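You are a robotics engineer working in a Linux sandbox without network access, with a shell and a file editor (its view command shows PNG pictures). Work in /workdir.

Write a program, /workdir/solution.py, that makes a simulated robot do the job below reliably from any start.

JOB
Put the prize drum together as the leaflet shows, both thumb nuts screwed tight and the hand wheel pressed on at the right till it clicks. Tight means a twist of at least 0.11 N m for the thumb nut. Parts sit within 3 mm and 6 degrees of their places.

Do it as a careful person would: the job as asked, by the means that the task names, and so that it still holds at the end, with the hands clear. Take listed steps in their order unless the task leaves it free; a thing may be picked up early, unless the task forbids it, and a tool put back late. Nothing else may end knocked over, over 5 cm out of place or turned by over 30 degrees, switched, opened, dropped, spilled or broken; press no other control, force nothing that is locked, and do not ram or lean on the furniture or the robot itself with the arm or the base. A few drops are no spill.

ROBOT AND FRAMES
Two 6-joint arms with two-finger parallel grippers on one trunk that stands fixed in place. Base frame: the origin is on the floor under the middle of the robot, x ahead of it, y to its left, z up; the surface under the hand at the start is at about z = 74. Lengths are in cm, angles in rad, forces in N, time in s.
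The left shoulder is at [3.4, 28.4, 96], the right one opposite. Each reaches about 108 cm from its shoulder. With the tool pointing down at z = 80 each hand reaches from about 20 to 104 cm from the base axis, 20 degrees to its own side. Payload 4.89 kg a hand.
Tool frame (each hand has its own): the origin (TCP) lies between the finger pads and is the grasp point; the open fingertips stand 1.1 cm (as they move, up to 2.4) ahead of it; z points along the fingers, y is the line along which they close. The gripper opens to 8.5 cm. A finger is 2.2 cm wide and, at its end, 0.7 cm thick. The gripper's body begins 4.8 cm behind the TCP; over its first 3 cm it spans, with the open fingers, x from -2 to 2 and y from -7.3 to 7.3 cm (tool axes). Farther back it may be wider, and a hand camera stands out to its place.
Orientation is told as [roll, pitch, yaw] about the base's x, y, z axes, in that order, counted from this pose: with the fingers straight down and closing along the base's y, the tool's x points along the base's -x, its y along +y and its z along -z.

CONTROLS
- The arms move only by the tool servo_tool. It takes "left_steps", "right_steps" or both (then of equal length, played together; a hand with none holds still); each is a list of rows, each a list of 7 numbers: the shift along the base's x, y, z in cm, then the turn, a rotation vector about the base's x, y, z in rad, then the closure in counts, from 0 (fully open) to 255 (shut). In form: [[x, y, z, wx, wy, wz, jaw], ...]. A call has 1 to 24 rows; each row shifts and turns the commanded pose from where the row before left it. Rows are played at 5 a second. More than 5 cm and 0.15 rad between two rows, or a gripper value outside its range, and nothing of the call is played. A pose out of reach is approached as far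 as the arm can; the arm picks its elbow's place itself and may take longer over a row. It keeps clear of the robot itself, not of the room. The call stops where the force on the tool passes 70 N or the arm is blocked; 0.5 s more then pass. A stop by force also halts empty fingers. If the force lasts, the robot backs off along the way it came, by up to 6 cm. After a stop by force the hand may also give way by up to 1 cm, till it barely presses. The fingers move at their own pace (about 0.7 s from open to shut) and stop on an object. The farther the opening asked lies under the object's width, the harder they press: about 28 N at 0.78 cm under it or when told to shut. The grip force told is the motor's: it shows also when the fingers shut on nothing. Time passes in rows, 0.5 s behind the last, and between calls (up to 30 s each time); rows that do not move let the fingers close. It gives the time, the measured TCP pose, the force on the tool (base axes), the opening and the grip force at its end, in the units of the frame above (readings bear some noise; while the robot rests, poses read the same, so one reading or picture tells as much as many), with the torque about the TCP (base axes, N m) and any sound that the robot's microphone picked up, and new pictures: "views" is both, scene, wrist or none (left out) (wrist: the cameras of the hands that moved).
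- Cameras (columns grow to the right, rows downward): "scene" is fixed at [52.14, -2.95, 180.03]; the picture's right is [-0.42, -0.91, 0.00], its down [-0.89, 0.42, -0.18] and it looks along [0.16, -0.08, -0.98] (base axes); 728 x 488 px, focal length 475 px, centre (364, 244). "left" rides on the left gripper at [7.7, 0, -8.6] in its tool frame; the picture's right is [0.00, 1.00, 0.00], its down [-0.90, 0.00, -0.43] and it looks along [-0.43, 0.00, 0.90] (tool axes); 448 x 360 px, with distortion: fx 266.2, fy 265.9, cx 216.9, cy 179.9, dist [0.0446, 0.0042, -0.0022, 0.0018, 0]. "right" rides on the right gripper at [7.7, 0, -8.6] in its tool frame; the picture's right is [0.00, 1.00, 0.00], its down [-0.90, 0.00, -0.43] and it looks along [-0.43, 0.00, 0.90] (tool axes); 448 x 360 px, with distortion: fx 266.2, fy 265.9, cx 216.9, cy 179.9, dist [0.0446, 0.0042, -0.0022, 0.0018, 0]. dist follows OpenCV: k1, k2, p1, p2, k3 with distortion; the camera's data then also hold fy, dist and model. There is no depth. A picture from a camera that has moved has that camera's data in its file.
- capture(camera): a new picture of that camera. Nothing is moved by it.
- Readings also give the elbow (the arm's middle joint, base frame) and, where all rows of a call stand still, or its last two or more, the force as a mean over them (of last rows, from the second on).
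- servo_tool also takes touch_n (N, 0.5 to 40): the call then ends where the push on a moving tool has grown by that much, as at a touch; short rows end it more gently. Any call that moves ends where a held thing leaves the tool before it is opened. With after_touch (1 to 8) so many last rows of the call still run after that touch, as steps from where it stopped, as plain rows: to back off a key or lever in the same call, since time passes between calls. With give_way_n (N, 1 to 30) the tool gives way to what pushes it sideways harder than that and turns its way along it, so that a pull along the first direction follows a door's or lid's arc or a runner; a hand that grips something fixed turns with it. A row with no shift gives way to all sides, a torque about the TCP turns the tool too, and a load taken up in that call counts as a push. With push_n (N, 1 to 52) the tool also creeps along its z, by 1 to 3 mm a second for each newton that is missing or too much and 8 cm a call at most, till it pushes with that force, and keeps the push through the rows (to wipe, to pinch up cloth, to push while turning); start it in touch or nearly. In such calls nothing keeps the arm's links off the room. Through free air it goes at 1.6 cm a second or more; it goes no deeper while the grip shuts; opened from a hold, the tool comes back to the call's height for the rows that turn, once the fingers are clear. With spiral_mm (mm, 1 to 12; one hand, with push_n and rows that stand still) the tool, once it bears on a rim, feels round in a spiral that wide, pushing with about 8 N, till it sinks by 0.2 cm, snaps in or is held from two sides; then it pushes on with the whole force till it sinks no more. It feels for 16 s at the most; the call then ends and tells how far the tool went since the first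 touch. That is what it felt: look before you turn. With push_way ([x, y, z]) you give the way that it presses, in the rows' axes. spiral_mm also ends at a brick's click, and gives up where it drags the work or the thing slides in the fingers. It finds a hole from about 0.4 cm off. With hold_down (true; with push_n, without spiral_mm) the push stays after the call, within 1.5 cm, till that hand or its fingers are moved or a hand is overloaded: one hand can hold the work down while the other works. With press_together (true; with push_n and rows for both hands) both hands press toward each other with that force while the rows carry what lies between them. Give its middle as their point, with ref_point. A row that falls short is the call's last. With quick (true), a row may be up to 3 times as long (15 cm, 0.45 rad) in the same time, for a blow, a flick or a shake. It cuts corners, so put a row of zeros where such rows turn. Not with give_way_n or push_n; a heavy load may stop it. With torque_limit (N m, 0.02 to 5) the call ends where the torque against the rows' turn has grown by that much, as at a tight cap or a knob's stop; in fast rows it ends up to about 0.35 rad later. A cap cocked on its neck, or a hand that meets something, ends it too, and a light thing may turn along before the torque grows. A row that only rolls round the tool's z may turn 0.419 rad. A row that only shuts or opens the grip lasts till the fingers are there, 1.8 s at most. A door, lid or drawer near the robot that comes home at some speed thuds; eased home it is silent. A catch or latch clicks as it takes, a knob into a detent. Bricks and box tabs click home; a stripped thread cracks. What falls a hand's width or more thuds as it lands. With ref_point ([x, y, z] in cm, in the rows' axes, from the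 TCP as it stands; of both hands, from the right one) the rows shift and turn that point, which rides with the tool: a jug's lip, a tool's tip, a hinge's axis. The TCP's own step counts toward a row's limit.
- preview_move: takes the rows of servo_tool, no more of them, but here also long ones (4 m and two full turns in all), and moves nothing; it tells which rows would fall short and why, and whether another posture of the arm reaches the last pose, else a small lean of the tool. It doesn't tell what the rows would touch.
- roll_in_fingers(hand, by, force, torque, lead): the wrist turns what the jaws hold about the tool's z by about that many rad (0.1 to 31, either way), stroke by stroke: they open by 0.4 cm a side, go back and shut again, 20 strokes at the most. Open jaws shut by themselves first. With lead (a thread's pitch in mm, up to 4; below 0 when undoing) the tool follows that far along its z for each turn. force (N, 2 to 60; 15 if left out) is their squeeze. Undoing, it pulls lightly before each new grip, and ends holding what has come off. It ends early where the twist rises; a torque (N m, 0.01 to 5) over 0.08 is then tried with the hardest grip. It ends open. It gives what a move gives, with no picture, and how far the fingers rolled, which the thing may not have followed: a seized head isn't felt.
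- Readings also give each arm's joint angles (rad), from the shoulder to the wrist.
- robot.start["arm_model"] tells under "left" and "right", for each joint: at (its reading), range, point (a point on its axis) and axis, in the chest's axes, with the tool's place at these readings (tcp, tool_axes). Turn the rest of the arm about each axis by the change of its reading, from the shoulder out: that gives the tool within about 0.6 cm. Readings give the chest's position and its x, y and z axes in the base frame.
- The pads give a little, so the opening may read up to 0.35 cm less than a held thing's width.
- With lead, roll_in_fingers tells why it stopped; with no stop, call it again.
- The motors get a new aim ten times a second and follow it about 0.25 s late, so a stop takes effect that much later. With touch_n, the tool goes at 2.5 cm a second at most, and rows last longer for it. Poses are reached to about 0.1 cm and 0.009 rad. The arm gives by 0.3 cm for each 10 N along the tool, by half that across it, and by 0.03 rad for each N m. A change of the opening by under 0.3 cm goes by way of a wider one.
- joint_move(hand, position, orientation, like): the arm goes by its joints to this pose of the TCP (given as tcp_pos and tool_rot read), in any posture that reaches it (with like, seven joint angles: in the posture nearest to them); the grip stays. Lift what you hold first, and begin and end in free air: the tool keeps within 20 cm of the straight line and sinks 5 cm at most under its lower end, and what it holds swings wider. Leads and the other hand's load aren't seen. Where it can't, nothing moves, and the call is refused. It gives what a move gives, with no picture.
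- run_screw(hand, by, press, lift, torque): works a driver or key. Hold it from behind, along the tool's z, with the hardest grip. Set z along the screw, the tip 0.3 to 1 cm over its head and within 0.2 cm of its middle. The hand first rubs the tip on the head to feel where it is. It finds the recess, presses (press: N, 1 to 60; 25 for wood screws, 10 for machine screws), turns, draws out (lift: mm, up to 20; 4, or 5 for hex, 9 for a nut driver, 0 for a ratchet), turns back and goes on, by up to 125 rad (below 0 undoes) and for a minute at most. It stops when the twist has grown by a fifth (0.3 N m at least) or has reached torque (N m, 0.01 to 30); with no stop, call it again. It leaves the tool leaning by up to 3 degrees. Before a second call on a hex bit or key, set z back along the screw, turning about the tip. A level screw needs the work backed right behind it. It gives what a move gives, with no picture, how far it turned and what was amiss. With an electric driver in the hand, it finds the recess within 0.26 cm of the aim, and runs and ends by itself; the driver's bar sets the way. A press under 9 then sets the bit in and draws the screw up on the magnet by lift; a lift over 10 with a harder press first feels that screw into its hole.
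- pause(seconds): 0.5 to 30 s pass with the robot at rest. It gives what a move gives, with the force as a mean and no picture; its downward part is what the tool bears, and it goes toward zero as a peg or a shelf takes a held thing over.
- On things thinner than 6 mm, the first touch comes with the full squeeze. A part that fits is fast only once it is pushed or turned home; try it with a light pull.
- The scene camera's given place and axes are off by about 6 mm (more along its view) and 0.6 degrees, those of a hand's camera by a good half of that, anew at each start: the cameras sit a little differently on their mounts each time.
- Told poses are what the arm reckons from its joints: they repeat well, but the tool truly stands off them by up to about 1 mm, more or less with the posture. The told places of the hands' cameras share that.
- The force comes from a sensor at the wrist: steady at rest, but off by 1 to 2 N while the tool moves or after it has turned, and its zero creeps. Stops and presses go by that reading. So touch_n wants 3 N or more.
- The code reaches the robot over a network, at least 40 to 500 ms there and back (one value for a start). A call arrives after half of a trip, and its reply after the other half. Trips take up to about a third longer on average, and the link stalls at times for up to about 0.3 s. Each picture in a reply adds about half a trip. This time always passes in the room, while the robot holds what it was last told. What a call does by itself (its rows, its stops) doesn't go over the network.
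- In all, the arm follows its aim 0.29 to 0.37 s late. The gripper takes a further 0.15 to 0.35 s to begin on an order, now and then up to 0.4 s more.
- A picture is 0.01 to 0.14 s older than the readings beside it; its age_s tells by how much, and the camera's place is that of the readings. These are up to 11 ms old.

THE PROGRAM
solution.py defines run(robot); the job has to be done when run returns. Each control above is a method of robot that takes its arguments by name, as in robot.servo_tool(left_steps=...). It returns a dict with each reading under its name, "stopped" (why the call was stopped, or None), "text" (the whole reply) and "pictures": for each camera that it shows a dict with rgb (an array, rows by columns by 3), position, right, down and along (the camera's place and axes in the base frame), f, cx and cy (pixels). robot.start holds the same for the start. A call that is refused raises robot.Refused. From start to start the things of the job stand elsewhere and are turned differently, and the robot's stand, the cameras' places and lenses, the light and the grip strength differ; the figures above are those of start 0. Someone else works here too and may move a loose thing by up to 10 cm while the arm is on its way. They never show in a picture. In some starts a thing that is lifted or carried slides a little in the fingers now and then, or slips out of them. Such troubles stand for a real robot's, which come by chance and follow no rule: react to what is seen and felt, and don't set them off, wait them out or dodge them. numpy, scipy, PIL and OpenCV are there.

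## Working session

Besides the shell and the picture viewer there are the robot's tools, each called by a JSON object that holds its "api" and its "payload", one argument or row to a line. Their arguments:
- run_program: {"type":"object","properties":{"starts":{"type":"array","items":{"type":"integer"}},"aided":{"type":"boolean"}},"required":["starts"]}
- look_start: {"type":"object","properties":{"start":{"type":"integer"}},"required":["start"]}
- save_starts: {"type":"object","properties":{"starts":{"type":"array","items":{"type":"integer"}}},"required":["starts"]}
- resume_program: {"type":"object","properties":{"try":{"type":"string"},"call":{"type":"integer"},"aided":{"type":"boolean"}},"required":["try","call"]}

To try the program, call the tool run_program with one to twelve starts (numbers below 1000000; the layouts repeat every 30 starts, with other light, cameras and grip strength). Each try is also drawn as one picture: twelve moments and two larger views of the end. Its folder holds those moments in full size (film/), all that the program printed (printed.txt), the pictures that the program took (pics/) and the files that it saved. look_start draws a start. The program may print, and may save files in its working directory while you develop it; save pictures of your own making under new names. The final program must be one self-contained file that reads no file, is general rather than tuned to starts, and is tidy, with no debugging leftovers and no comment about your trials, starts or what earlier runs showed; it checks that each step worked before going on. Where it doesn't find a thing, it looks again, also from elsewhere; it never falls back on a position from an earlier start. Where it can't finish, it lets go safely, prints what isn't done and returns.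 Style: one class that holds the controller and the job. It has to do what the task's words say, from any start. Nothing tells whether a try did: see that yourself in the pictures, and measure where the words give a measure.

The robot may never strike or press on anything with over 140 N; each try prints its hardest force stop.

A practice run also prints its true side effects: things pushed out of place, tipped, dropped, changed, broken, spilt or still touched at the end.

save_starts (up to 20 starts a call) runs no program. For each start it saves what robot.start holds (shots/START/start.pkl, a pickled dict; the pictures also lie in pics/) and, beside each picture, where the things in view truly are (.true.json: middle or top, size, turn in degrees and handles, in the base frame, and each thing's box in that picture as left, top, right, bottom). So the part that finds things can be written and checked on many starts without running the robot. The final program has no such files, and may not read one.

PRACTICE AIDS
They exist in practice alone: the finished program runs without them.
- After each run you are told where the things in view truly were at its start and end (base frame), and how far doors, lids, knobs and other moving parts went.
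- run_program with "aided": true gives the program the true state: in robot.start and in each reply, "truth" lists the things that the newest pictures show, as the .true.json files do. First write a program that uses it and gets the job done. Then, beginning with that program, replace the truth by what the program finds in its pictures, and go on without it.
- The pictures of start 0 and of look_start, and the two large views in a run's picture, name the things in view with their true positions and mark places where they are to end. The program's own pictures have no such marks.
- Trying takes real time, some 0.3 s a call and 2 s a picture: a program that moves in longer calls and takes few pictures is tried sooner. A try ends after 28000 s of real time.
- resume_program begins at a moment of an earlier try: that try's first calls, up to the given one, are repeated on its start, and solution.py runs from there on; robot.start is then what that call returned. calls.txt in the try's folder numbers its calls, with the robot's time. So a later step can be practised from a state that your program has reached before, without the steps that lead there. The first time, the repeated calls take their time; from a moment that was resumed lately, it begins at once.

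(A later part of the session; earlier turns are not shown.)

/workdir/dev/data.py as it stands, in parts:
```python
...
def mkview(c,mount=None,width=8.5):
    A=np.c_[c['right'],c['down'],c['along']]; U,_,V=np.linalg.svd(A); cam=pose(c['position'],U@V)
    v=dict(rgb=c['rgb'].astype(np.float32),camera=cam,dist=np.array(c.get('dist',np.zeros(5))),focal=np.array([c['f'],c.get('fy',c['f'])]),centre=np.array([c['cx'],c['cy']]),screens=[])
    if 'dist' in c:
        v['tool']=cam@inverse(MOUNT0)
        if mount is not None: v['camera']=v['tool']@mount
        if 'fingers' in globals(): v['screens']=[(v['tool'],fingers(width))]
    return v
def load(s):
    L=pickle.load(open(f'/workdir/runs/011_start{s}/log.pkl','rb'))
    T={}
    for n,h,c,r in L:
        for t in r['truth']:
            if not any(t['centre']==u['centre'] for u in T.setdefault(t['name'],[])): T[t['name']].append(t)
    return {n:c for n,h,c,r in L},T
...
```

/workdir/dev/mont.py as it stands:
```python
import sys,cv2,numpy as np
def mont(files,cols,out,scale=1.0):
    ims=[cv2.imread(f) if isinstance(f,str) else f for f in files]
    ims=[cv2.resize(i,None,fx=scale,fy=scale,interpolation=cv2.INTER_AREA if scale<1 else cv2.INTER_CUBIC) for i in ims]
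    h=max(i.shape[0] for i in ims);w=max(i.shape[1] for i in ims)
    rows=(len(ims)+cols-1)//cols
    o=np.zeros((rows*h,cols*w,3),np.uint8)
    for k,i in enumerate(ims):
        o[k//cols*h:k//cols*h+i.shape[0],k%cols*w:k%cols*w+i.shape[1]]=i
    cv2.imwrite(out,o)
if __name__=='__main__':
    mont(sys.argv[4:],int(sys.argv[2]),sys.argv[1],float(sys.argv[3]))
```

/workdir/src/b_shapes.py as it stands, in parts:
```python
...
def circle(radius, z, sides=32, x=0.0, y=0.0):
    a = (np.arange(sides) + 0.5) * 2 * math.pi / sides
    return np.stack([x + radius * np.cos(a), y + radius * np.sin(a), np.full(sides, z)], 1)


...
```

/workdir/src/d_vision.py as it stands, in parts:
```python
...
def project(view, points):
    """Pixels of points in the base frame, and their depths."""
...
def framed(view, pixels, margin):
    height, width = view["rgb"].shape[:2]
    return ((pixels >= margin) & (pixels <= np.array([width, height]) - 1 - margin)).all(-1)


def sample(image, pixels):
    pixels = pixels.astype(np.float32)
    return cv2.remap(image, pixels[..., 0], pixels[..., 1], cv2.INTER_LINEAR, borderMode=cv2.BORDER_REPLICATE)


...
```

View /workdir/v/m.png

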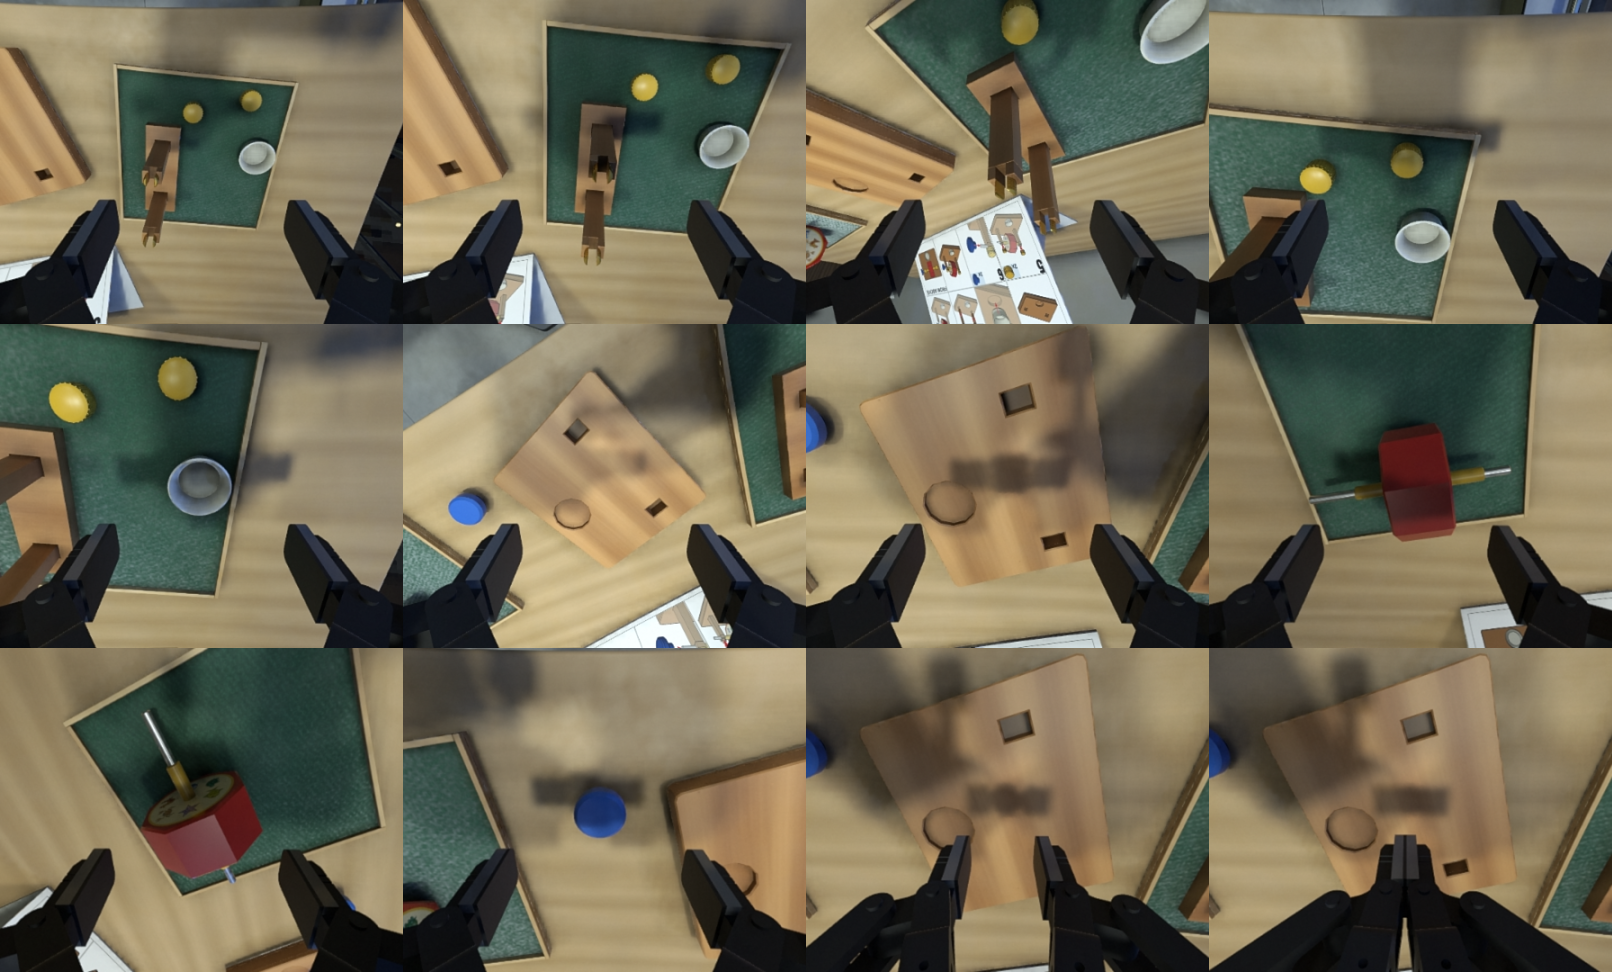

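```bash
cd /workdir; ls runs/004_start1/*.png runs/005_start7/*.png runs/006_start7/*.png; python dev/mont.py v/m.png 4 0.9 runs/004_start1/x_*.png runs/005_start7/x_*.png runs/006_start7/x_*.png; python dev/mont.py v/m2.png 5 0.52 $(for i in $(seq 0 29); do echo shots/$i/pics/*scene.png; done)
```

```text
runs/004_start1/film.png
runs/004_start1/x_dishabove.png
runs/004_start1/x_dishgrip.png
runs/004_start1/x_postabove0.png
runs/004_start1/x_postabove1.png
runs/004_start1/x_postheld0.png
runs/004_start1/x_postheld1.png
runs/005_start7/film.png
runs/005_start7/x_drumabove.png
runs/005_start7/x_drumdone.png
runs/005_start7/x_drumheld.png
runs/005_start7/x_drumin.png
runs/005_start7/x_nutabove0.png
runs/005_start7/x_nutabove1.png
runs/005_start7/x_nutheld0.png
runs/005_start7/x_nutheld1.png
runs/006_start7/film.png
runs/006_start7/x_held.png
runs/006_start7/x_post.png
runs/006_start7/x_pre.png
```

View /workdir/v/m.png

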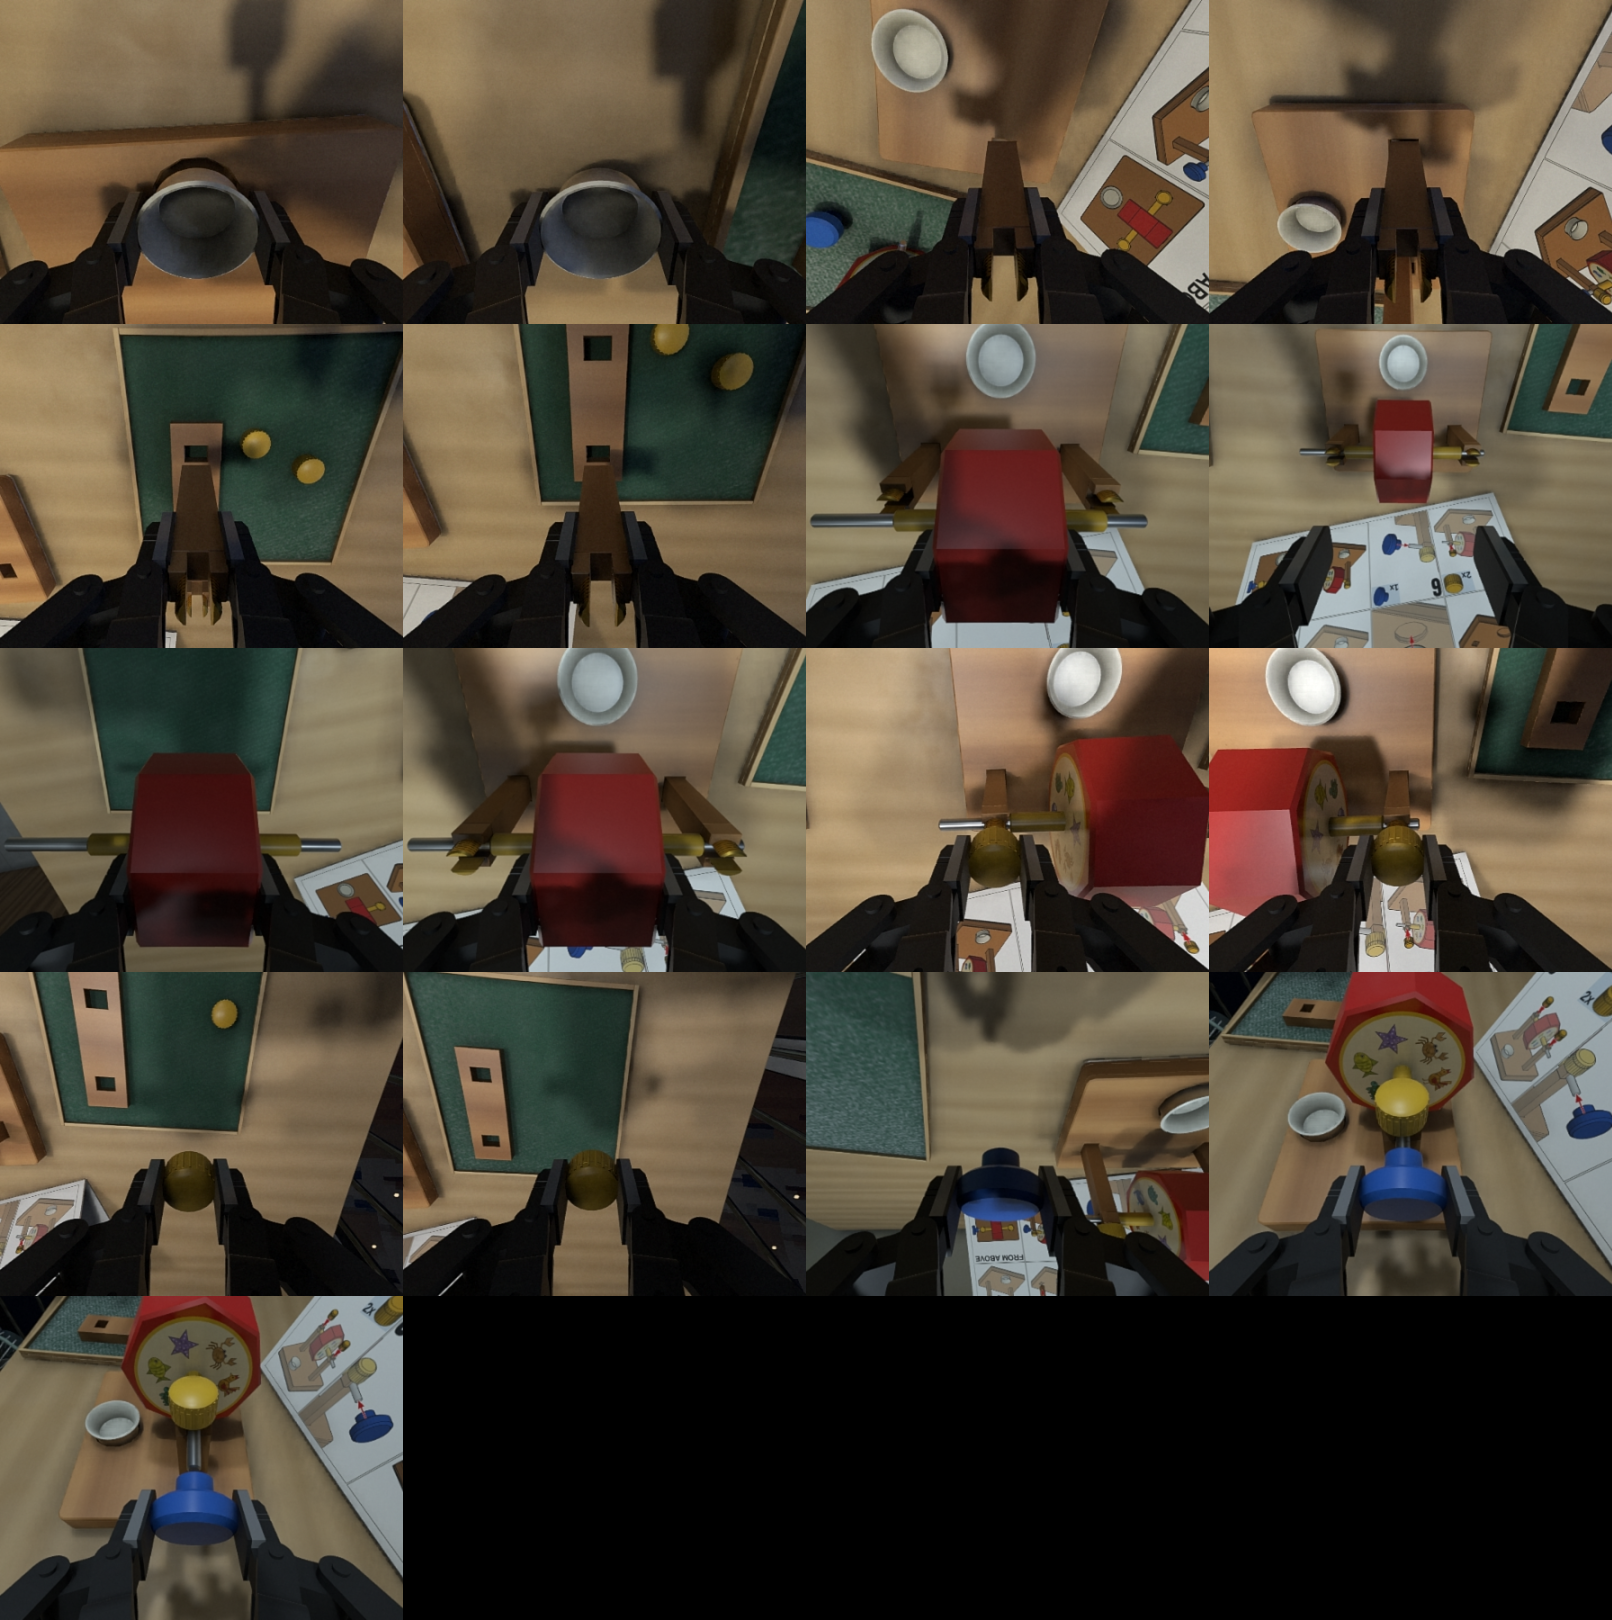

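View /workdir/v/m2.png

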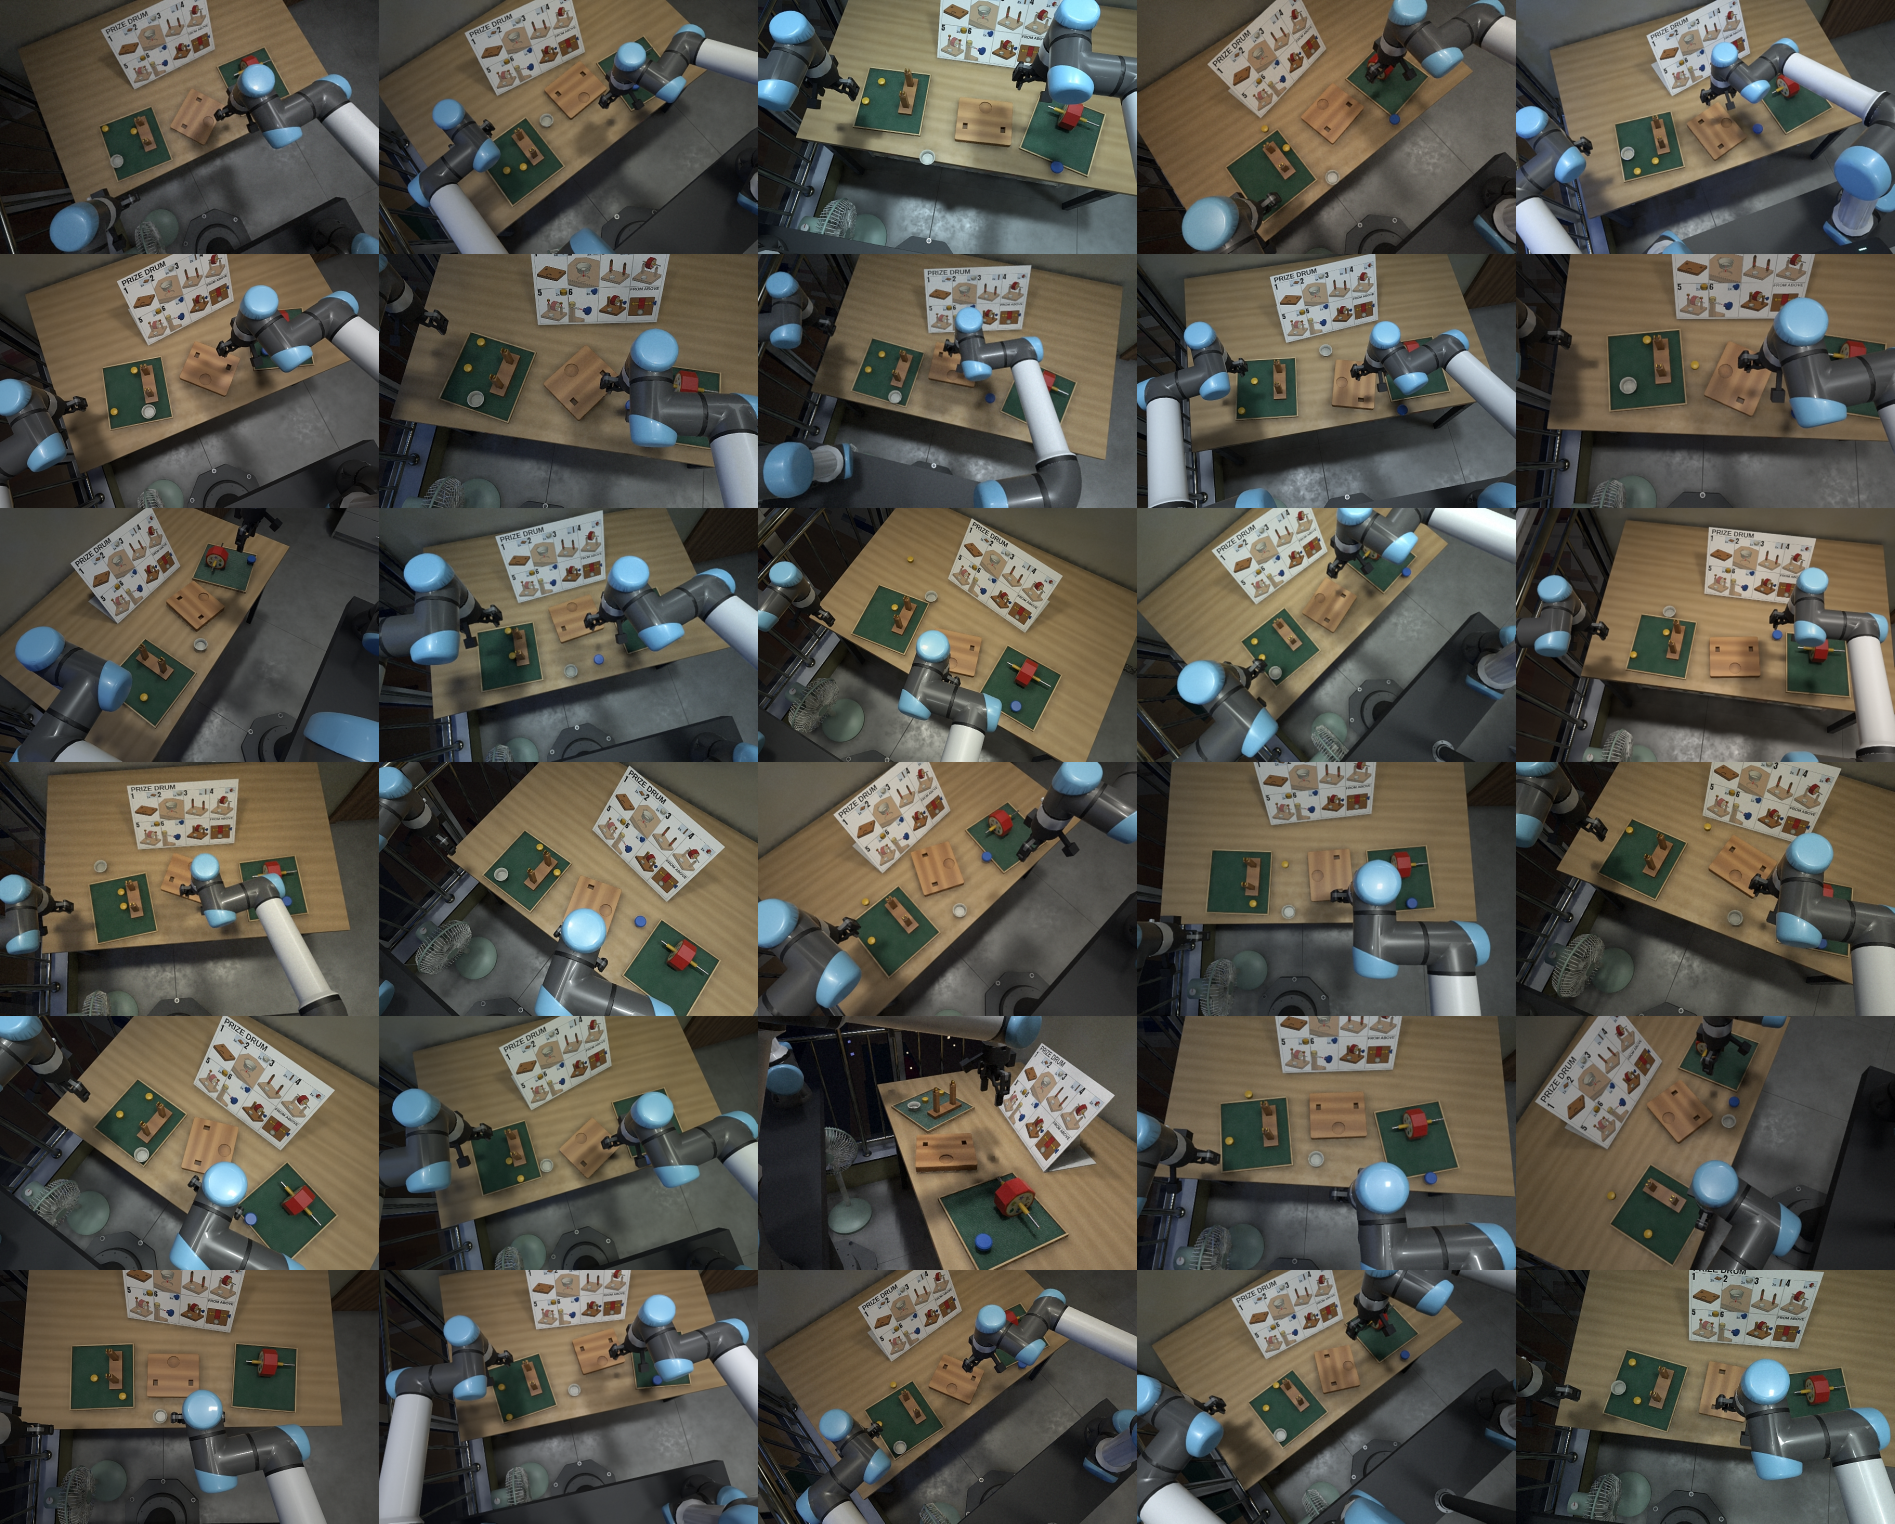

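```bash
cd /workdir; cat > dev/lay.py <<'E'
import json,glob,numpy as np
def layout(s):
    T={}
    for f in glob.glob(f'/workdir/shots/{s}/pics/*.true.json'):
        J=json.load(open(f))
        J=J if isinstance(J,list) else J.get('things',J)
        for t in J:
            if not any(t['centre']==u['centre'] for u in T.setdefault(t['name'],[])): T[t['name']].append(t)
    return T
if __name__=='__main__':
  for s in range(30):
    T=layout(s)
    def g(n,yaw=False): return ' '.join('(%.0f,%.0f%s)'%(t['centre'][0],t['centre'][1],(',%.0f'%t['yaw']) if yaw else '') for t in T.get(n,[])) or '-'
    print(s,'B',g('drum base',1),'Lf',g('leaflet',1) if 'leaflet' in T else [g(k,1) for k in T if 'leaf' in k],'P',g('drum post'),'D',g('prize drum',1),'W',g('hand wheel'),[round(t['tilt']) for t in T.get('hand wheel',[])],'N',g('thumb nut'),'d',g('catch dish'))
E
python dev/lay.py; cat shots/0/pics/000_scene.true.json | head -c 900; cat shots/0/pics/000_left.json; python - <<'E'
import pickle,numpy as np
for s in range(30):
    r=pickle.load(open(f'/workdir/shots/{s}/start.pkl','rb'))
    if s<30: print(s,r['left_tcp_pos'],r['right_tcp_pos'],r['chest position'],end=' | ')
print(r.keys()); print(r['arm_model'])
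E
```

```text
0 B (73,-17,-54) Lf [] P (71,7) (80,6) D (81,-48,152) W (61,-52) [57] N (85,21) (78,11) d (70,22)
1 B (73,-10,-87) Lf [] P (61,20) (70,20) D (68,-37,152) W (60,-31) [0] N (63,31) (60,26) d (70,7)
2 B (64,-17,93) Lf ['(99,-15,-89)'] P (65,13) (74,13) D (70,-47,139) W (51,-44) [0] N (73,24) (64,28) d (47,1)
3 B (69,-16,101) Lf [] P (62,12) (72,12) D (72,-44,163) W (51,-34) [0] N (81,9) (69,7) d (49,0)
4 B (53,-4,17) Lf ['(89,-10,-78)'] P (54,19) (63,18) D (61,-41,164) W (48,-21) [0] N (49,24) (47,32) d (56,33)
5 B (65,-12,-135) Lf ['(97,-12,-83)'] P (64,14) (73,13) D (70,-45,143) W (63,-36) [0] N (76,17) (63,30) d (58,18)
6 B (67,-11,142) Lf ['(99,-12,-80)'] P (62,16) (71,14) D (69,-44,153) W (62,-28) [0] N (76,26) (67,28) d (56,22)
7 B (62,-3,-88) Lf ['(89,-5,-74)'] P (50,19) (58,19) D (60,-42,142) W (50,-20) [0] N (59,29) (51,33) d (42,18)
8 B (62,-8,164) Lf [] P (64,23) (73,22) D (70,-34,154) W (48,-24) [0] N (70,33) (59,39) d (79,1)
9 B (65,-11,157) Lf ['(96,-10,-88)'] P (65,14) (74,15) D (72,-48,153) W (54,-30) [57] N (77,20) (69,4) d (61,24)
10 B (72,-18,-15) Lf [] P (66,15) (75,14) D (77,-45,151) W (63,-54) [0] N (78,27) (66,27) d (60,-2)
11 B (69,-9,97) Lf ['(94,-6,-86)'] P (57,17) (66,17) D (67,-38,158) W (49,-14) [0] N (70,21) (59,21) d (47,-1)
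12 B (73,-13,-73) Lf [] P (72,12) (81,14) D (79,-43,143) W (66,-44) [0] N (103,27) (78,19) d (91,8)
13 B (66,-13,102) Lf ['(97,-12,-96)'] P (65,11) (74,10) D (70,-46,156) W (51,-49) [0] N (77,22) (70,25) d (61,25)
14 B (67,-11,-82) Lf ['(105,-16,-91)'] P (66,14) (75,13) D (73,-45,156) W (79,-28) [0] N (74,18) (62,30) d (84,19)
15 B (73,-12,67) Lf ['(98,-12,-90)'] P (61,11) (70,12) D (71,-47,147) W (60,-51) [0] N (69,17) (63,16) d (81,26)
16 B (75,-5,17) Lf [] P (69,19) (78,19) D (78,-41,153) W (81,-23) [0] N (82,26) (78,14) d (64,30)
17 B (78,-6,-25) Lf [] P (68,18) (77,18) D (73,-39,149) W (67,-24) [0] N (86,25) (72,32) d (58,0)
18 B (75,-23,-176) Lf [] P (70,8) (80,8) D (78,-51,147) W (64,-54) [0] N (80,-5) (64,8) d (61,-6)
19 B (83,-5,-104) Lf [] P (70,26) (79,25) D (80,-36,153) W (65,-39) [0] N (94,13) (81,40) d (63,-9)
20 B (71,-9,21) Lf [] P (62,13) (71,12) D (71,-45,140) W (57,-34) [0] N (74,21) (62,26) d (54,9)
21 B (61,-16,118) Lf [] P (65,14) (74,14) D (70,-44,154) W (49,-37) [0] N (65,18) (57,15) d (59,4)
22 B (56,-6,-16) Lf ['(95,-6,-97)'] P (60,18) (69,21) D (65,-36,144) W (52,-43) [0] N (68,33) (59,29) d (53,25)
23 B (82,-18,-84) Lf [] P (72,5) (81,7) D (79,-46,168) W (61,-51) [0] N (88,15) (70,20) d (66,-11)
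24 B (78,-11,152) Lf ['(104,-8,-93)'] P (65,21) (74,20) D (77,-41,152) W (60,-22) [0] N (86,28) (69,34) d (59,-14)
25 B (72,-11,89) Lf [] P (70,12) (78,12) D (75,-48,148) W (57,-19) [0] N (71,20) (64,9) d (56,-6)
26 B (74,-17,-85) Lf ['(98,-14,-95)'] P (63,14) (72,15) D (69,-45,144) W (55,-40) [0] N (66,28) (52,27) d (58,-3)
27 B (63,-12,-152) Lf [] P (60,12) (69,11) D (69,-48,144) W (51,-39) [0] N (79,12) (68,27) d (54,26)
28 B (60,-2,-25) Lf ['(91,-1,-97)'] P (56,21) (66,21) D (67,-32,153) W (46,-30) [0] N (70,24) (64,34) d (51,36)
29 B (66,-11,-5) Lf [] P (60,14) (69,12) D (70,-44,174) W (56,-39) [0] N (73,25) (59,21) d (63,28)
{"time_s": 0.0, "things": [{"name": "drum base", "centre": [72.6, -17.1, 75.4], "size": [20.0, 17.0, 2.8], "yaw": -54.0, "tilt": 0, "foot_top_z": [74.0, 76.8], "box": [327, 170, 432, 280]}, {"name": "drum post", "centre": [70.9, 6.9, 80.9], "size": [1.6, 2.2, 12.3], "yaw": -4.0, "tilt": 0, "foot_top_z": [74.8, 87.1], "box": [273, 264, 292, 281]}, {"name": "drum post", "centre": [79.9, 6.4, 80.9], "size": [1.6, 2.2, 12.3], "yaw": -4.0, "tilt": 0, "foot_top_z": [74.8, 87.1], "box": [258, 224, 278, 244]}, {"name": "prize drum", "centre": [81.4, -48.2, 79.6], "size": [9.6, 9.6, 18.6], "yaw": 152.0, "tilt": 90, "foot_top_z": [74.8, 84.4], "box": [449, 106, 522, 147]}, {"name": "catch dish", "centre": [69.6, 22.0, 75.9], "size": [5.4, 5.3, 2.3], "yaw": 26.0, "tilt": 0, "foot_top_z": [74.8, 77.1], "box": [212, 297, 237, 322]}, {"name": "thumb nut", "centre": [84.8, 21.4, 75.7], "size": [2.7, 2.{"position": [44.89, 19.41, 116.36], "right": [-0.0, 1.0, 0.0011], "down": [0.9027, -0.0005, 0.4304], "along": [0.4304, 0.0009, -0.9027], "f": 266.2, "cx": 216.9, "cy": 179.9, "fy": 265.9, "dist": [0.0446, 0.0042, -0.0022, 0.0018, 0], "model": "radial", "age_s":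 0.042}0 [52.57, 19.44, 107.68] [63.98, -25.18, 101.59] [0.01, 0.02, 96.0] | 1 [70.5, 33.18, 99.68] [54.66, -12.31, 99.7] [0.01, -0.01, 96.0] | 2 [53.86, 27.11, 100.99] [62.68, -27.85, 105.9] [0.0, 0.01, 95.99] | 3 [51.15, 22.98, 106.86] [63.33, -31.6, 100.35] [0.01, -0.0, 96.0] | 4 [48.24, 46.19, 108.86] [55.75, -5.81, 99.42] [-0.01, 0.01, 96.01] | 5 [62.6, 38.08, 100.76] [61.46, -17.49, 102.41] [0.01, 0.01, 95.99] | 6 [68.71, 31.99, 100.86] [59.23, -22.87, 99.88] [-0.0, -0.01, 95.99] | 7 [52.02, 44.09, 108.01] [55.62, -6.82, 103.65] [0.01, 0.01, 96.02] | 8 [63.11, 37.15, 102.61] [55.18, -9.84, 101.92] [-0.01, 0.0, 96.01] | 9 [66.8, 41.19, 98.79] [59.66, -14.62, 108.58] [-0.01, 0.0, 95.99] | 10 [69.86, 37.11, 101.29] [60.66, -31.5, 105.71] [0.0, 0.0, 95.99] | 11 [60.88, 23.2, 107.3] [54.32, -13.88, 103.73] [0.0, 0.0, 96.0] | 12 [53.39, 29.98, 100.62] [53.11, -17.93, 109.04] [0.01, -0.01, 96.01] | 13 [58.84, 28.39, 109.46] [65.13, -18.28, 105.79] [-0.02, 0.01, 96.0] | 14 [56.73, 37.01, 106.68] [68.47, -27.43, 104.96] [0.02, -0.01, 96.0] | 15 [56.66, 33.86, 103.58] [59.73, -14.91, 100.85] [-0.01, -0.01, 96.01] | 16 [55.38, 40.36, 103.06] [54.52, -13.07, 106.78] [0.01, 0.0, 96.0] | 17 [67.61, 35.74, 106.26] [51.91, -21.12, 107.59] [0.0, -0.01, 96.0] | 18 [53.08, 17.97, 102.68] [62.78, -29.71, 108.9] [0.01, -0.0, 96.0] | 19 [64.28, 38.43, 103.94] [65.07, -16.64, 103.11] [0.02, 0.01, 95.99] | 20 [54.33, 27.6, 107.61] [52.04, -20.8, 103.92] [0.0, -0.0, 95.99] | 21 [68.12, 21.86, 102.52] [55.53, -22.58, 100.22] [0.0, 0.0, 96.0] | 22 [48.16, 36.49, 104.2] [67.45, -12.8, 98.82] [0.0, -0.01, 95.99] | 23 [58.99, 19.8, 98.75] [51.07, -23.22, 105.42] [-0.0, -0.01, 96.01] | 24 [52.57, 19.33, 102.63] [67.68, -20.81, 101.37] [0.0, -0.01, 96.03] | 25 [49.96, 25.44, 106.84] [52.86, -18.75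, 101.79] [0.01, 0.01, 95.99] | 26 [66.88, 24.35, 100.63] [60.93, -21.43, 103.52] [-0.01, -0.01, 96.02] | 27 [55.58, 33.6, 108.09] [54.43, -13.38, 108.31] [0.01, 0.01, 96.01] | 28 [61.29, 47.44, 107.72] [55.5, -7.93, 109.1] [-0.01, 0.01, 96.0] | 29 [52.56, 34.11, 106.38] [54.13, -14.38, 108.58] [-0.02, -0.0, 96.0] | dict_keys(['stopped', 'text', 't', 'left_tcp_pos', 'left_tool_rot', 'left_contact_force', 'left_ft_torque', 'left_gripper_width', 'left_grasp_force', 'left_joint angles', 'left_elbow', 'right_tcp_pos', 'right_tool_rot', 'right_contact_force', 'right_ft_torque', 'right_gripper_width', 'right_grasp_force', 'right_joint angles', 'right_elbow', 'chest position', 'chest axes', 'pictures', 'arm_model'])
{'left': {'at': [-0.11973, -0.0733, 0.0, 1.84446, 1.77099, 1.57097, -0.12043], 'range': [[-2.96706, 2.96706], [-1.65806, 1.95477], [0.0, 0.0], [0.03491, 2.86234], [-1.15192, 4.76475], [-2.96706, 2.96706], [-3.05433, 3.05433]], 'point': [[6.0, 42.0, 0.0], [7.65, 28.3, 0.0], [7.65, 28.3, 0.0], [2.99, 40.93, 42.39], [41.13, 45.52, 34.58], [42.65, 32.91, 34.58], [52.57, 34.1, 24.58]], 'axis': [[0.0, 0.0, -1.0], [-0.1194, 0.9929, 0.0], [0.0, 0.0, 0.0], [-0.1194, 0.9929, 0.0], [0.1194, -0.9929, 0.0], [0.9929, 0.1194, -0.0003], [0.0003, -0.0002, 1.0]], 'slides': [False, False, False, False, False, False, False], 'tcp': [52.57, 34.11, 10.38], 'tool_axes': [[-1.0, 0.0009, 0.0003], [0.0009, 1.0, 0.0002], [-0.0003, 0.0002, -1.0]]}, 'right': {'at': [0.27663, 0.11833, 0.0, 1.59157, 1.70955, 1.56975, 0.27629], 'range': [[-2.96706, 2.96706], [-1.65806, 1.95477], [0.0, 0.0], [0.03491, 2.86234], [-1.15192, 4.76475], [-2.96706, 2.96706], [-3.05433, 3.05433]], 'point': [[6.0, -42.0, 0.0], [2.23, -28.73, 0.0], [2.23, -28.73, 0.0], [10.64, -39.96, 42.2], [47.98, -29.35, 36.76], [44.51,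 -17.13, 36.76], [54.13, -14.39, 26.76]], 'axis': [[0.0, 0.0, 1.0], [-0.2732, 0.962, 0.0], [0.0, 0.0, 0.0], [-0.2732, 0.962, 0.0], [0.2732, -0.962, 0.0], [-0.962, -0.2732, 0.0004], [-0.0007, 0.0008, -1.0]], 'slides': [False, False, False, False, False, False, False], 'tcp': [54.12, -14.38, 12.56], 'tool_axes': [[-1.0, -0.0005, 0.0007], [-0.0005, 1.0, 0.0008], [-0.0007, 0.0008, -1.0]]}}
```

```bash
cd /workdir; cat > dev/col.py <<'E'
from data import *
from lay import layout
import json
import matplotlib; matplotlib.use('Agg')
E
python -c "import matplotlib" ; cat > dev/col.py <<'E'
from data import *
from lay import layout
import json
def chroma(rgb):
    l=np.log(rgb+6); return np.stack([l[...,0]-l[...,1],l[...,1]-l[...,2]],-1)
S={}
def wood(v):
    c=chroma(cv2.blur(v['rgb'],(5,5))).reshape(-1,2); b=v['rgb'].mean(2).reshape(-1)
    m=(c[:,0]>0.03)&(c[:,0]<0.45)&(c[:,1]>0.15)&(c[:,1]<0.75)&(b>50)
    return np.median(c[m],0),np.median(b[m])
def add(v,things,w):
    for t in things:
        n=t['name']; c=np.array(t['centre']); top=t['foot_top_z'][1]
        r={'thumb nut':0.7,'hand wheel':1.2,'prize drum':1.5,'catch dish':1.5,'drum base':5,'drum wheel tray':10,'drum post':0.5}.get(n)
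        if r is None: continue
        P=circle(r,top if 'tray' not in n else 74.8,16,c[0],c[1])
        if n=='prize drum': P=circle(r,top,16,c[0],c[1]+1.1)
        if n=='drum post': P=circle(0.2,82,16,c[0],c[1])
        px,d=project(v,P)
        if not framed(v,px,3).all(): continue
        s=sample(v['rgb'],px[None])[0]
        m=np.median(s,0)
        S.setdefault(n,[]).append([*(chroma(m)-w[0]),m.mean()/w[1]])
W=[]
for s in range(30):
    r=pickle.load(open(f'/workdir/shots/{s}/start.pkl','rb'))
    for cam in ('scene','left','right'):
        v=mkview(r['pictures'][cam]); w=wood(v); W.append([*w[0],w[1]])
        add(v,json.load(open(f'/workdir/shots/{s}/pics/000_{cam}.true.json'))['things'],w)
W=np.array(W); print(np.percentile(W,[0,10,50,90,100],axis=0))
im=np.full((900,900,3),255,np.uint8)
cols={'thumb nut':(0,200,200),'hand wheel':(255,0,0),'prize drum':(0,0,255),'catch dish':(120,120,120),'drum base':(0,120,255),'drum wheel tray':(0,160,0),'drum post':(160,0,160)}
for k in np.arange(-2,2.1,.5):
    cv2.line(im,(int(450+k*220),0),(int(450+k*220),900),(220,220,220));cv2.line(im,(0,int(450+k*220)),(900,int(450+k*220)),(220,220,220))
for n,a in S.items():
    a=np.array(a); print(n,len(a),np.percentile(a,[10,50,90],axis=0).T.round(2).tolist())
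    for u,v,b in a: cv2.circle(im,(int(450+u*220),int(450-v*220)),3,cols[n],-1)
cv2.imwrite('/workdir/v/m.png',im)
E
cd dev; python col.py
```

```text
[[  0.043   0.235  80.667]
 [  0.103   0.247  89.333]
 [  0.154   0.287 102.5  ]
 [  0.18    0.336 124.167]
 [  0.248   0.4   145.   ]]
drum base 59 [[0.07, 0.11, 0.15], [-0.02, 0.05, 0.11], [0.93, 1.03, 1.2]]
drum post 132 [[0.06, 0.16, 0.22], [-0.02, 0.19, 0.28], [0.35, 0.45, 0.63]]
prize drum 50 [[-0.18, 0.64, 0.95], [-0.36, -0.22, -0.17], [0.26, 0.69, 0.92]]
catch dish 59 [[-0.16, -0.15, -0.14], [-0.23, -0.21, -0.17], [0.9, 1.21, 1.58]]
thumb nut 128 [[-0.19, 0.03, 0.05], [-0.07, 0.51, 0.66], [0.49, 1.07, 1.23]]
hand wheel 54 [[-0.64, -0.51, -0.16], [-0.86, -0.77, -0.3], [0.47, 0.78, 1.06]]
drum wheel tray 33 [[-0.49, -0.4, -0.15], [-0.31, -0.14, -0.11], [0.48, 0.56, 0.72]]Traceback (most recent call last):
  File "<string>", line 1, in <module>
    import matplotlib
ModuleNotFoundError: No module named 'matplotlib'
```

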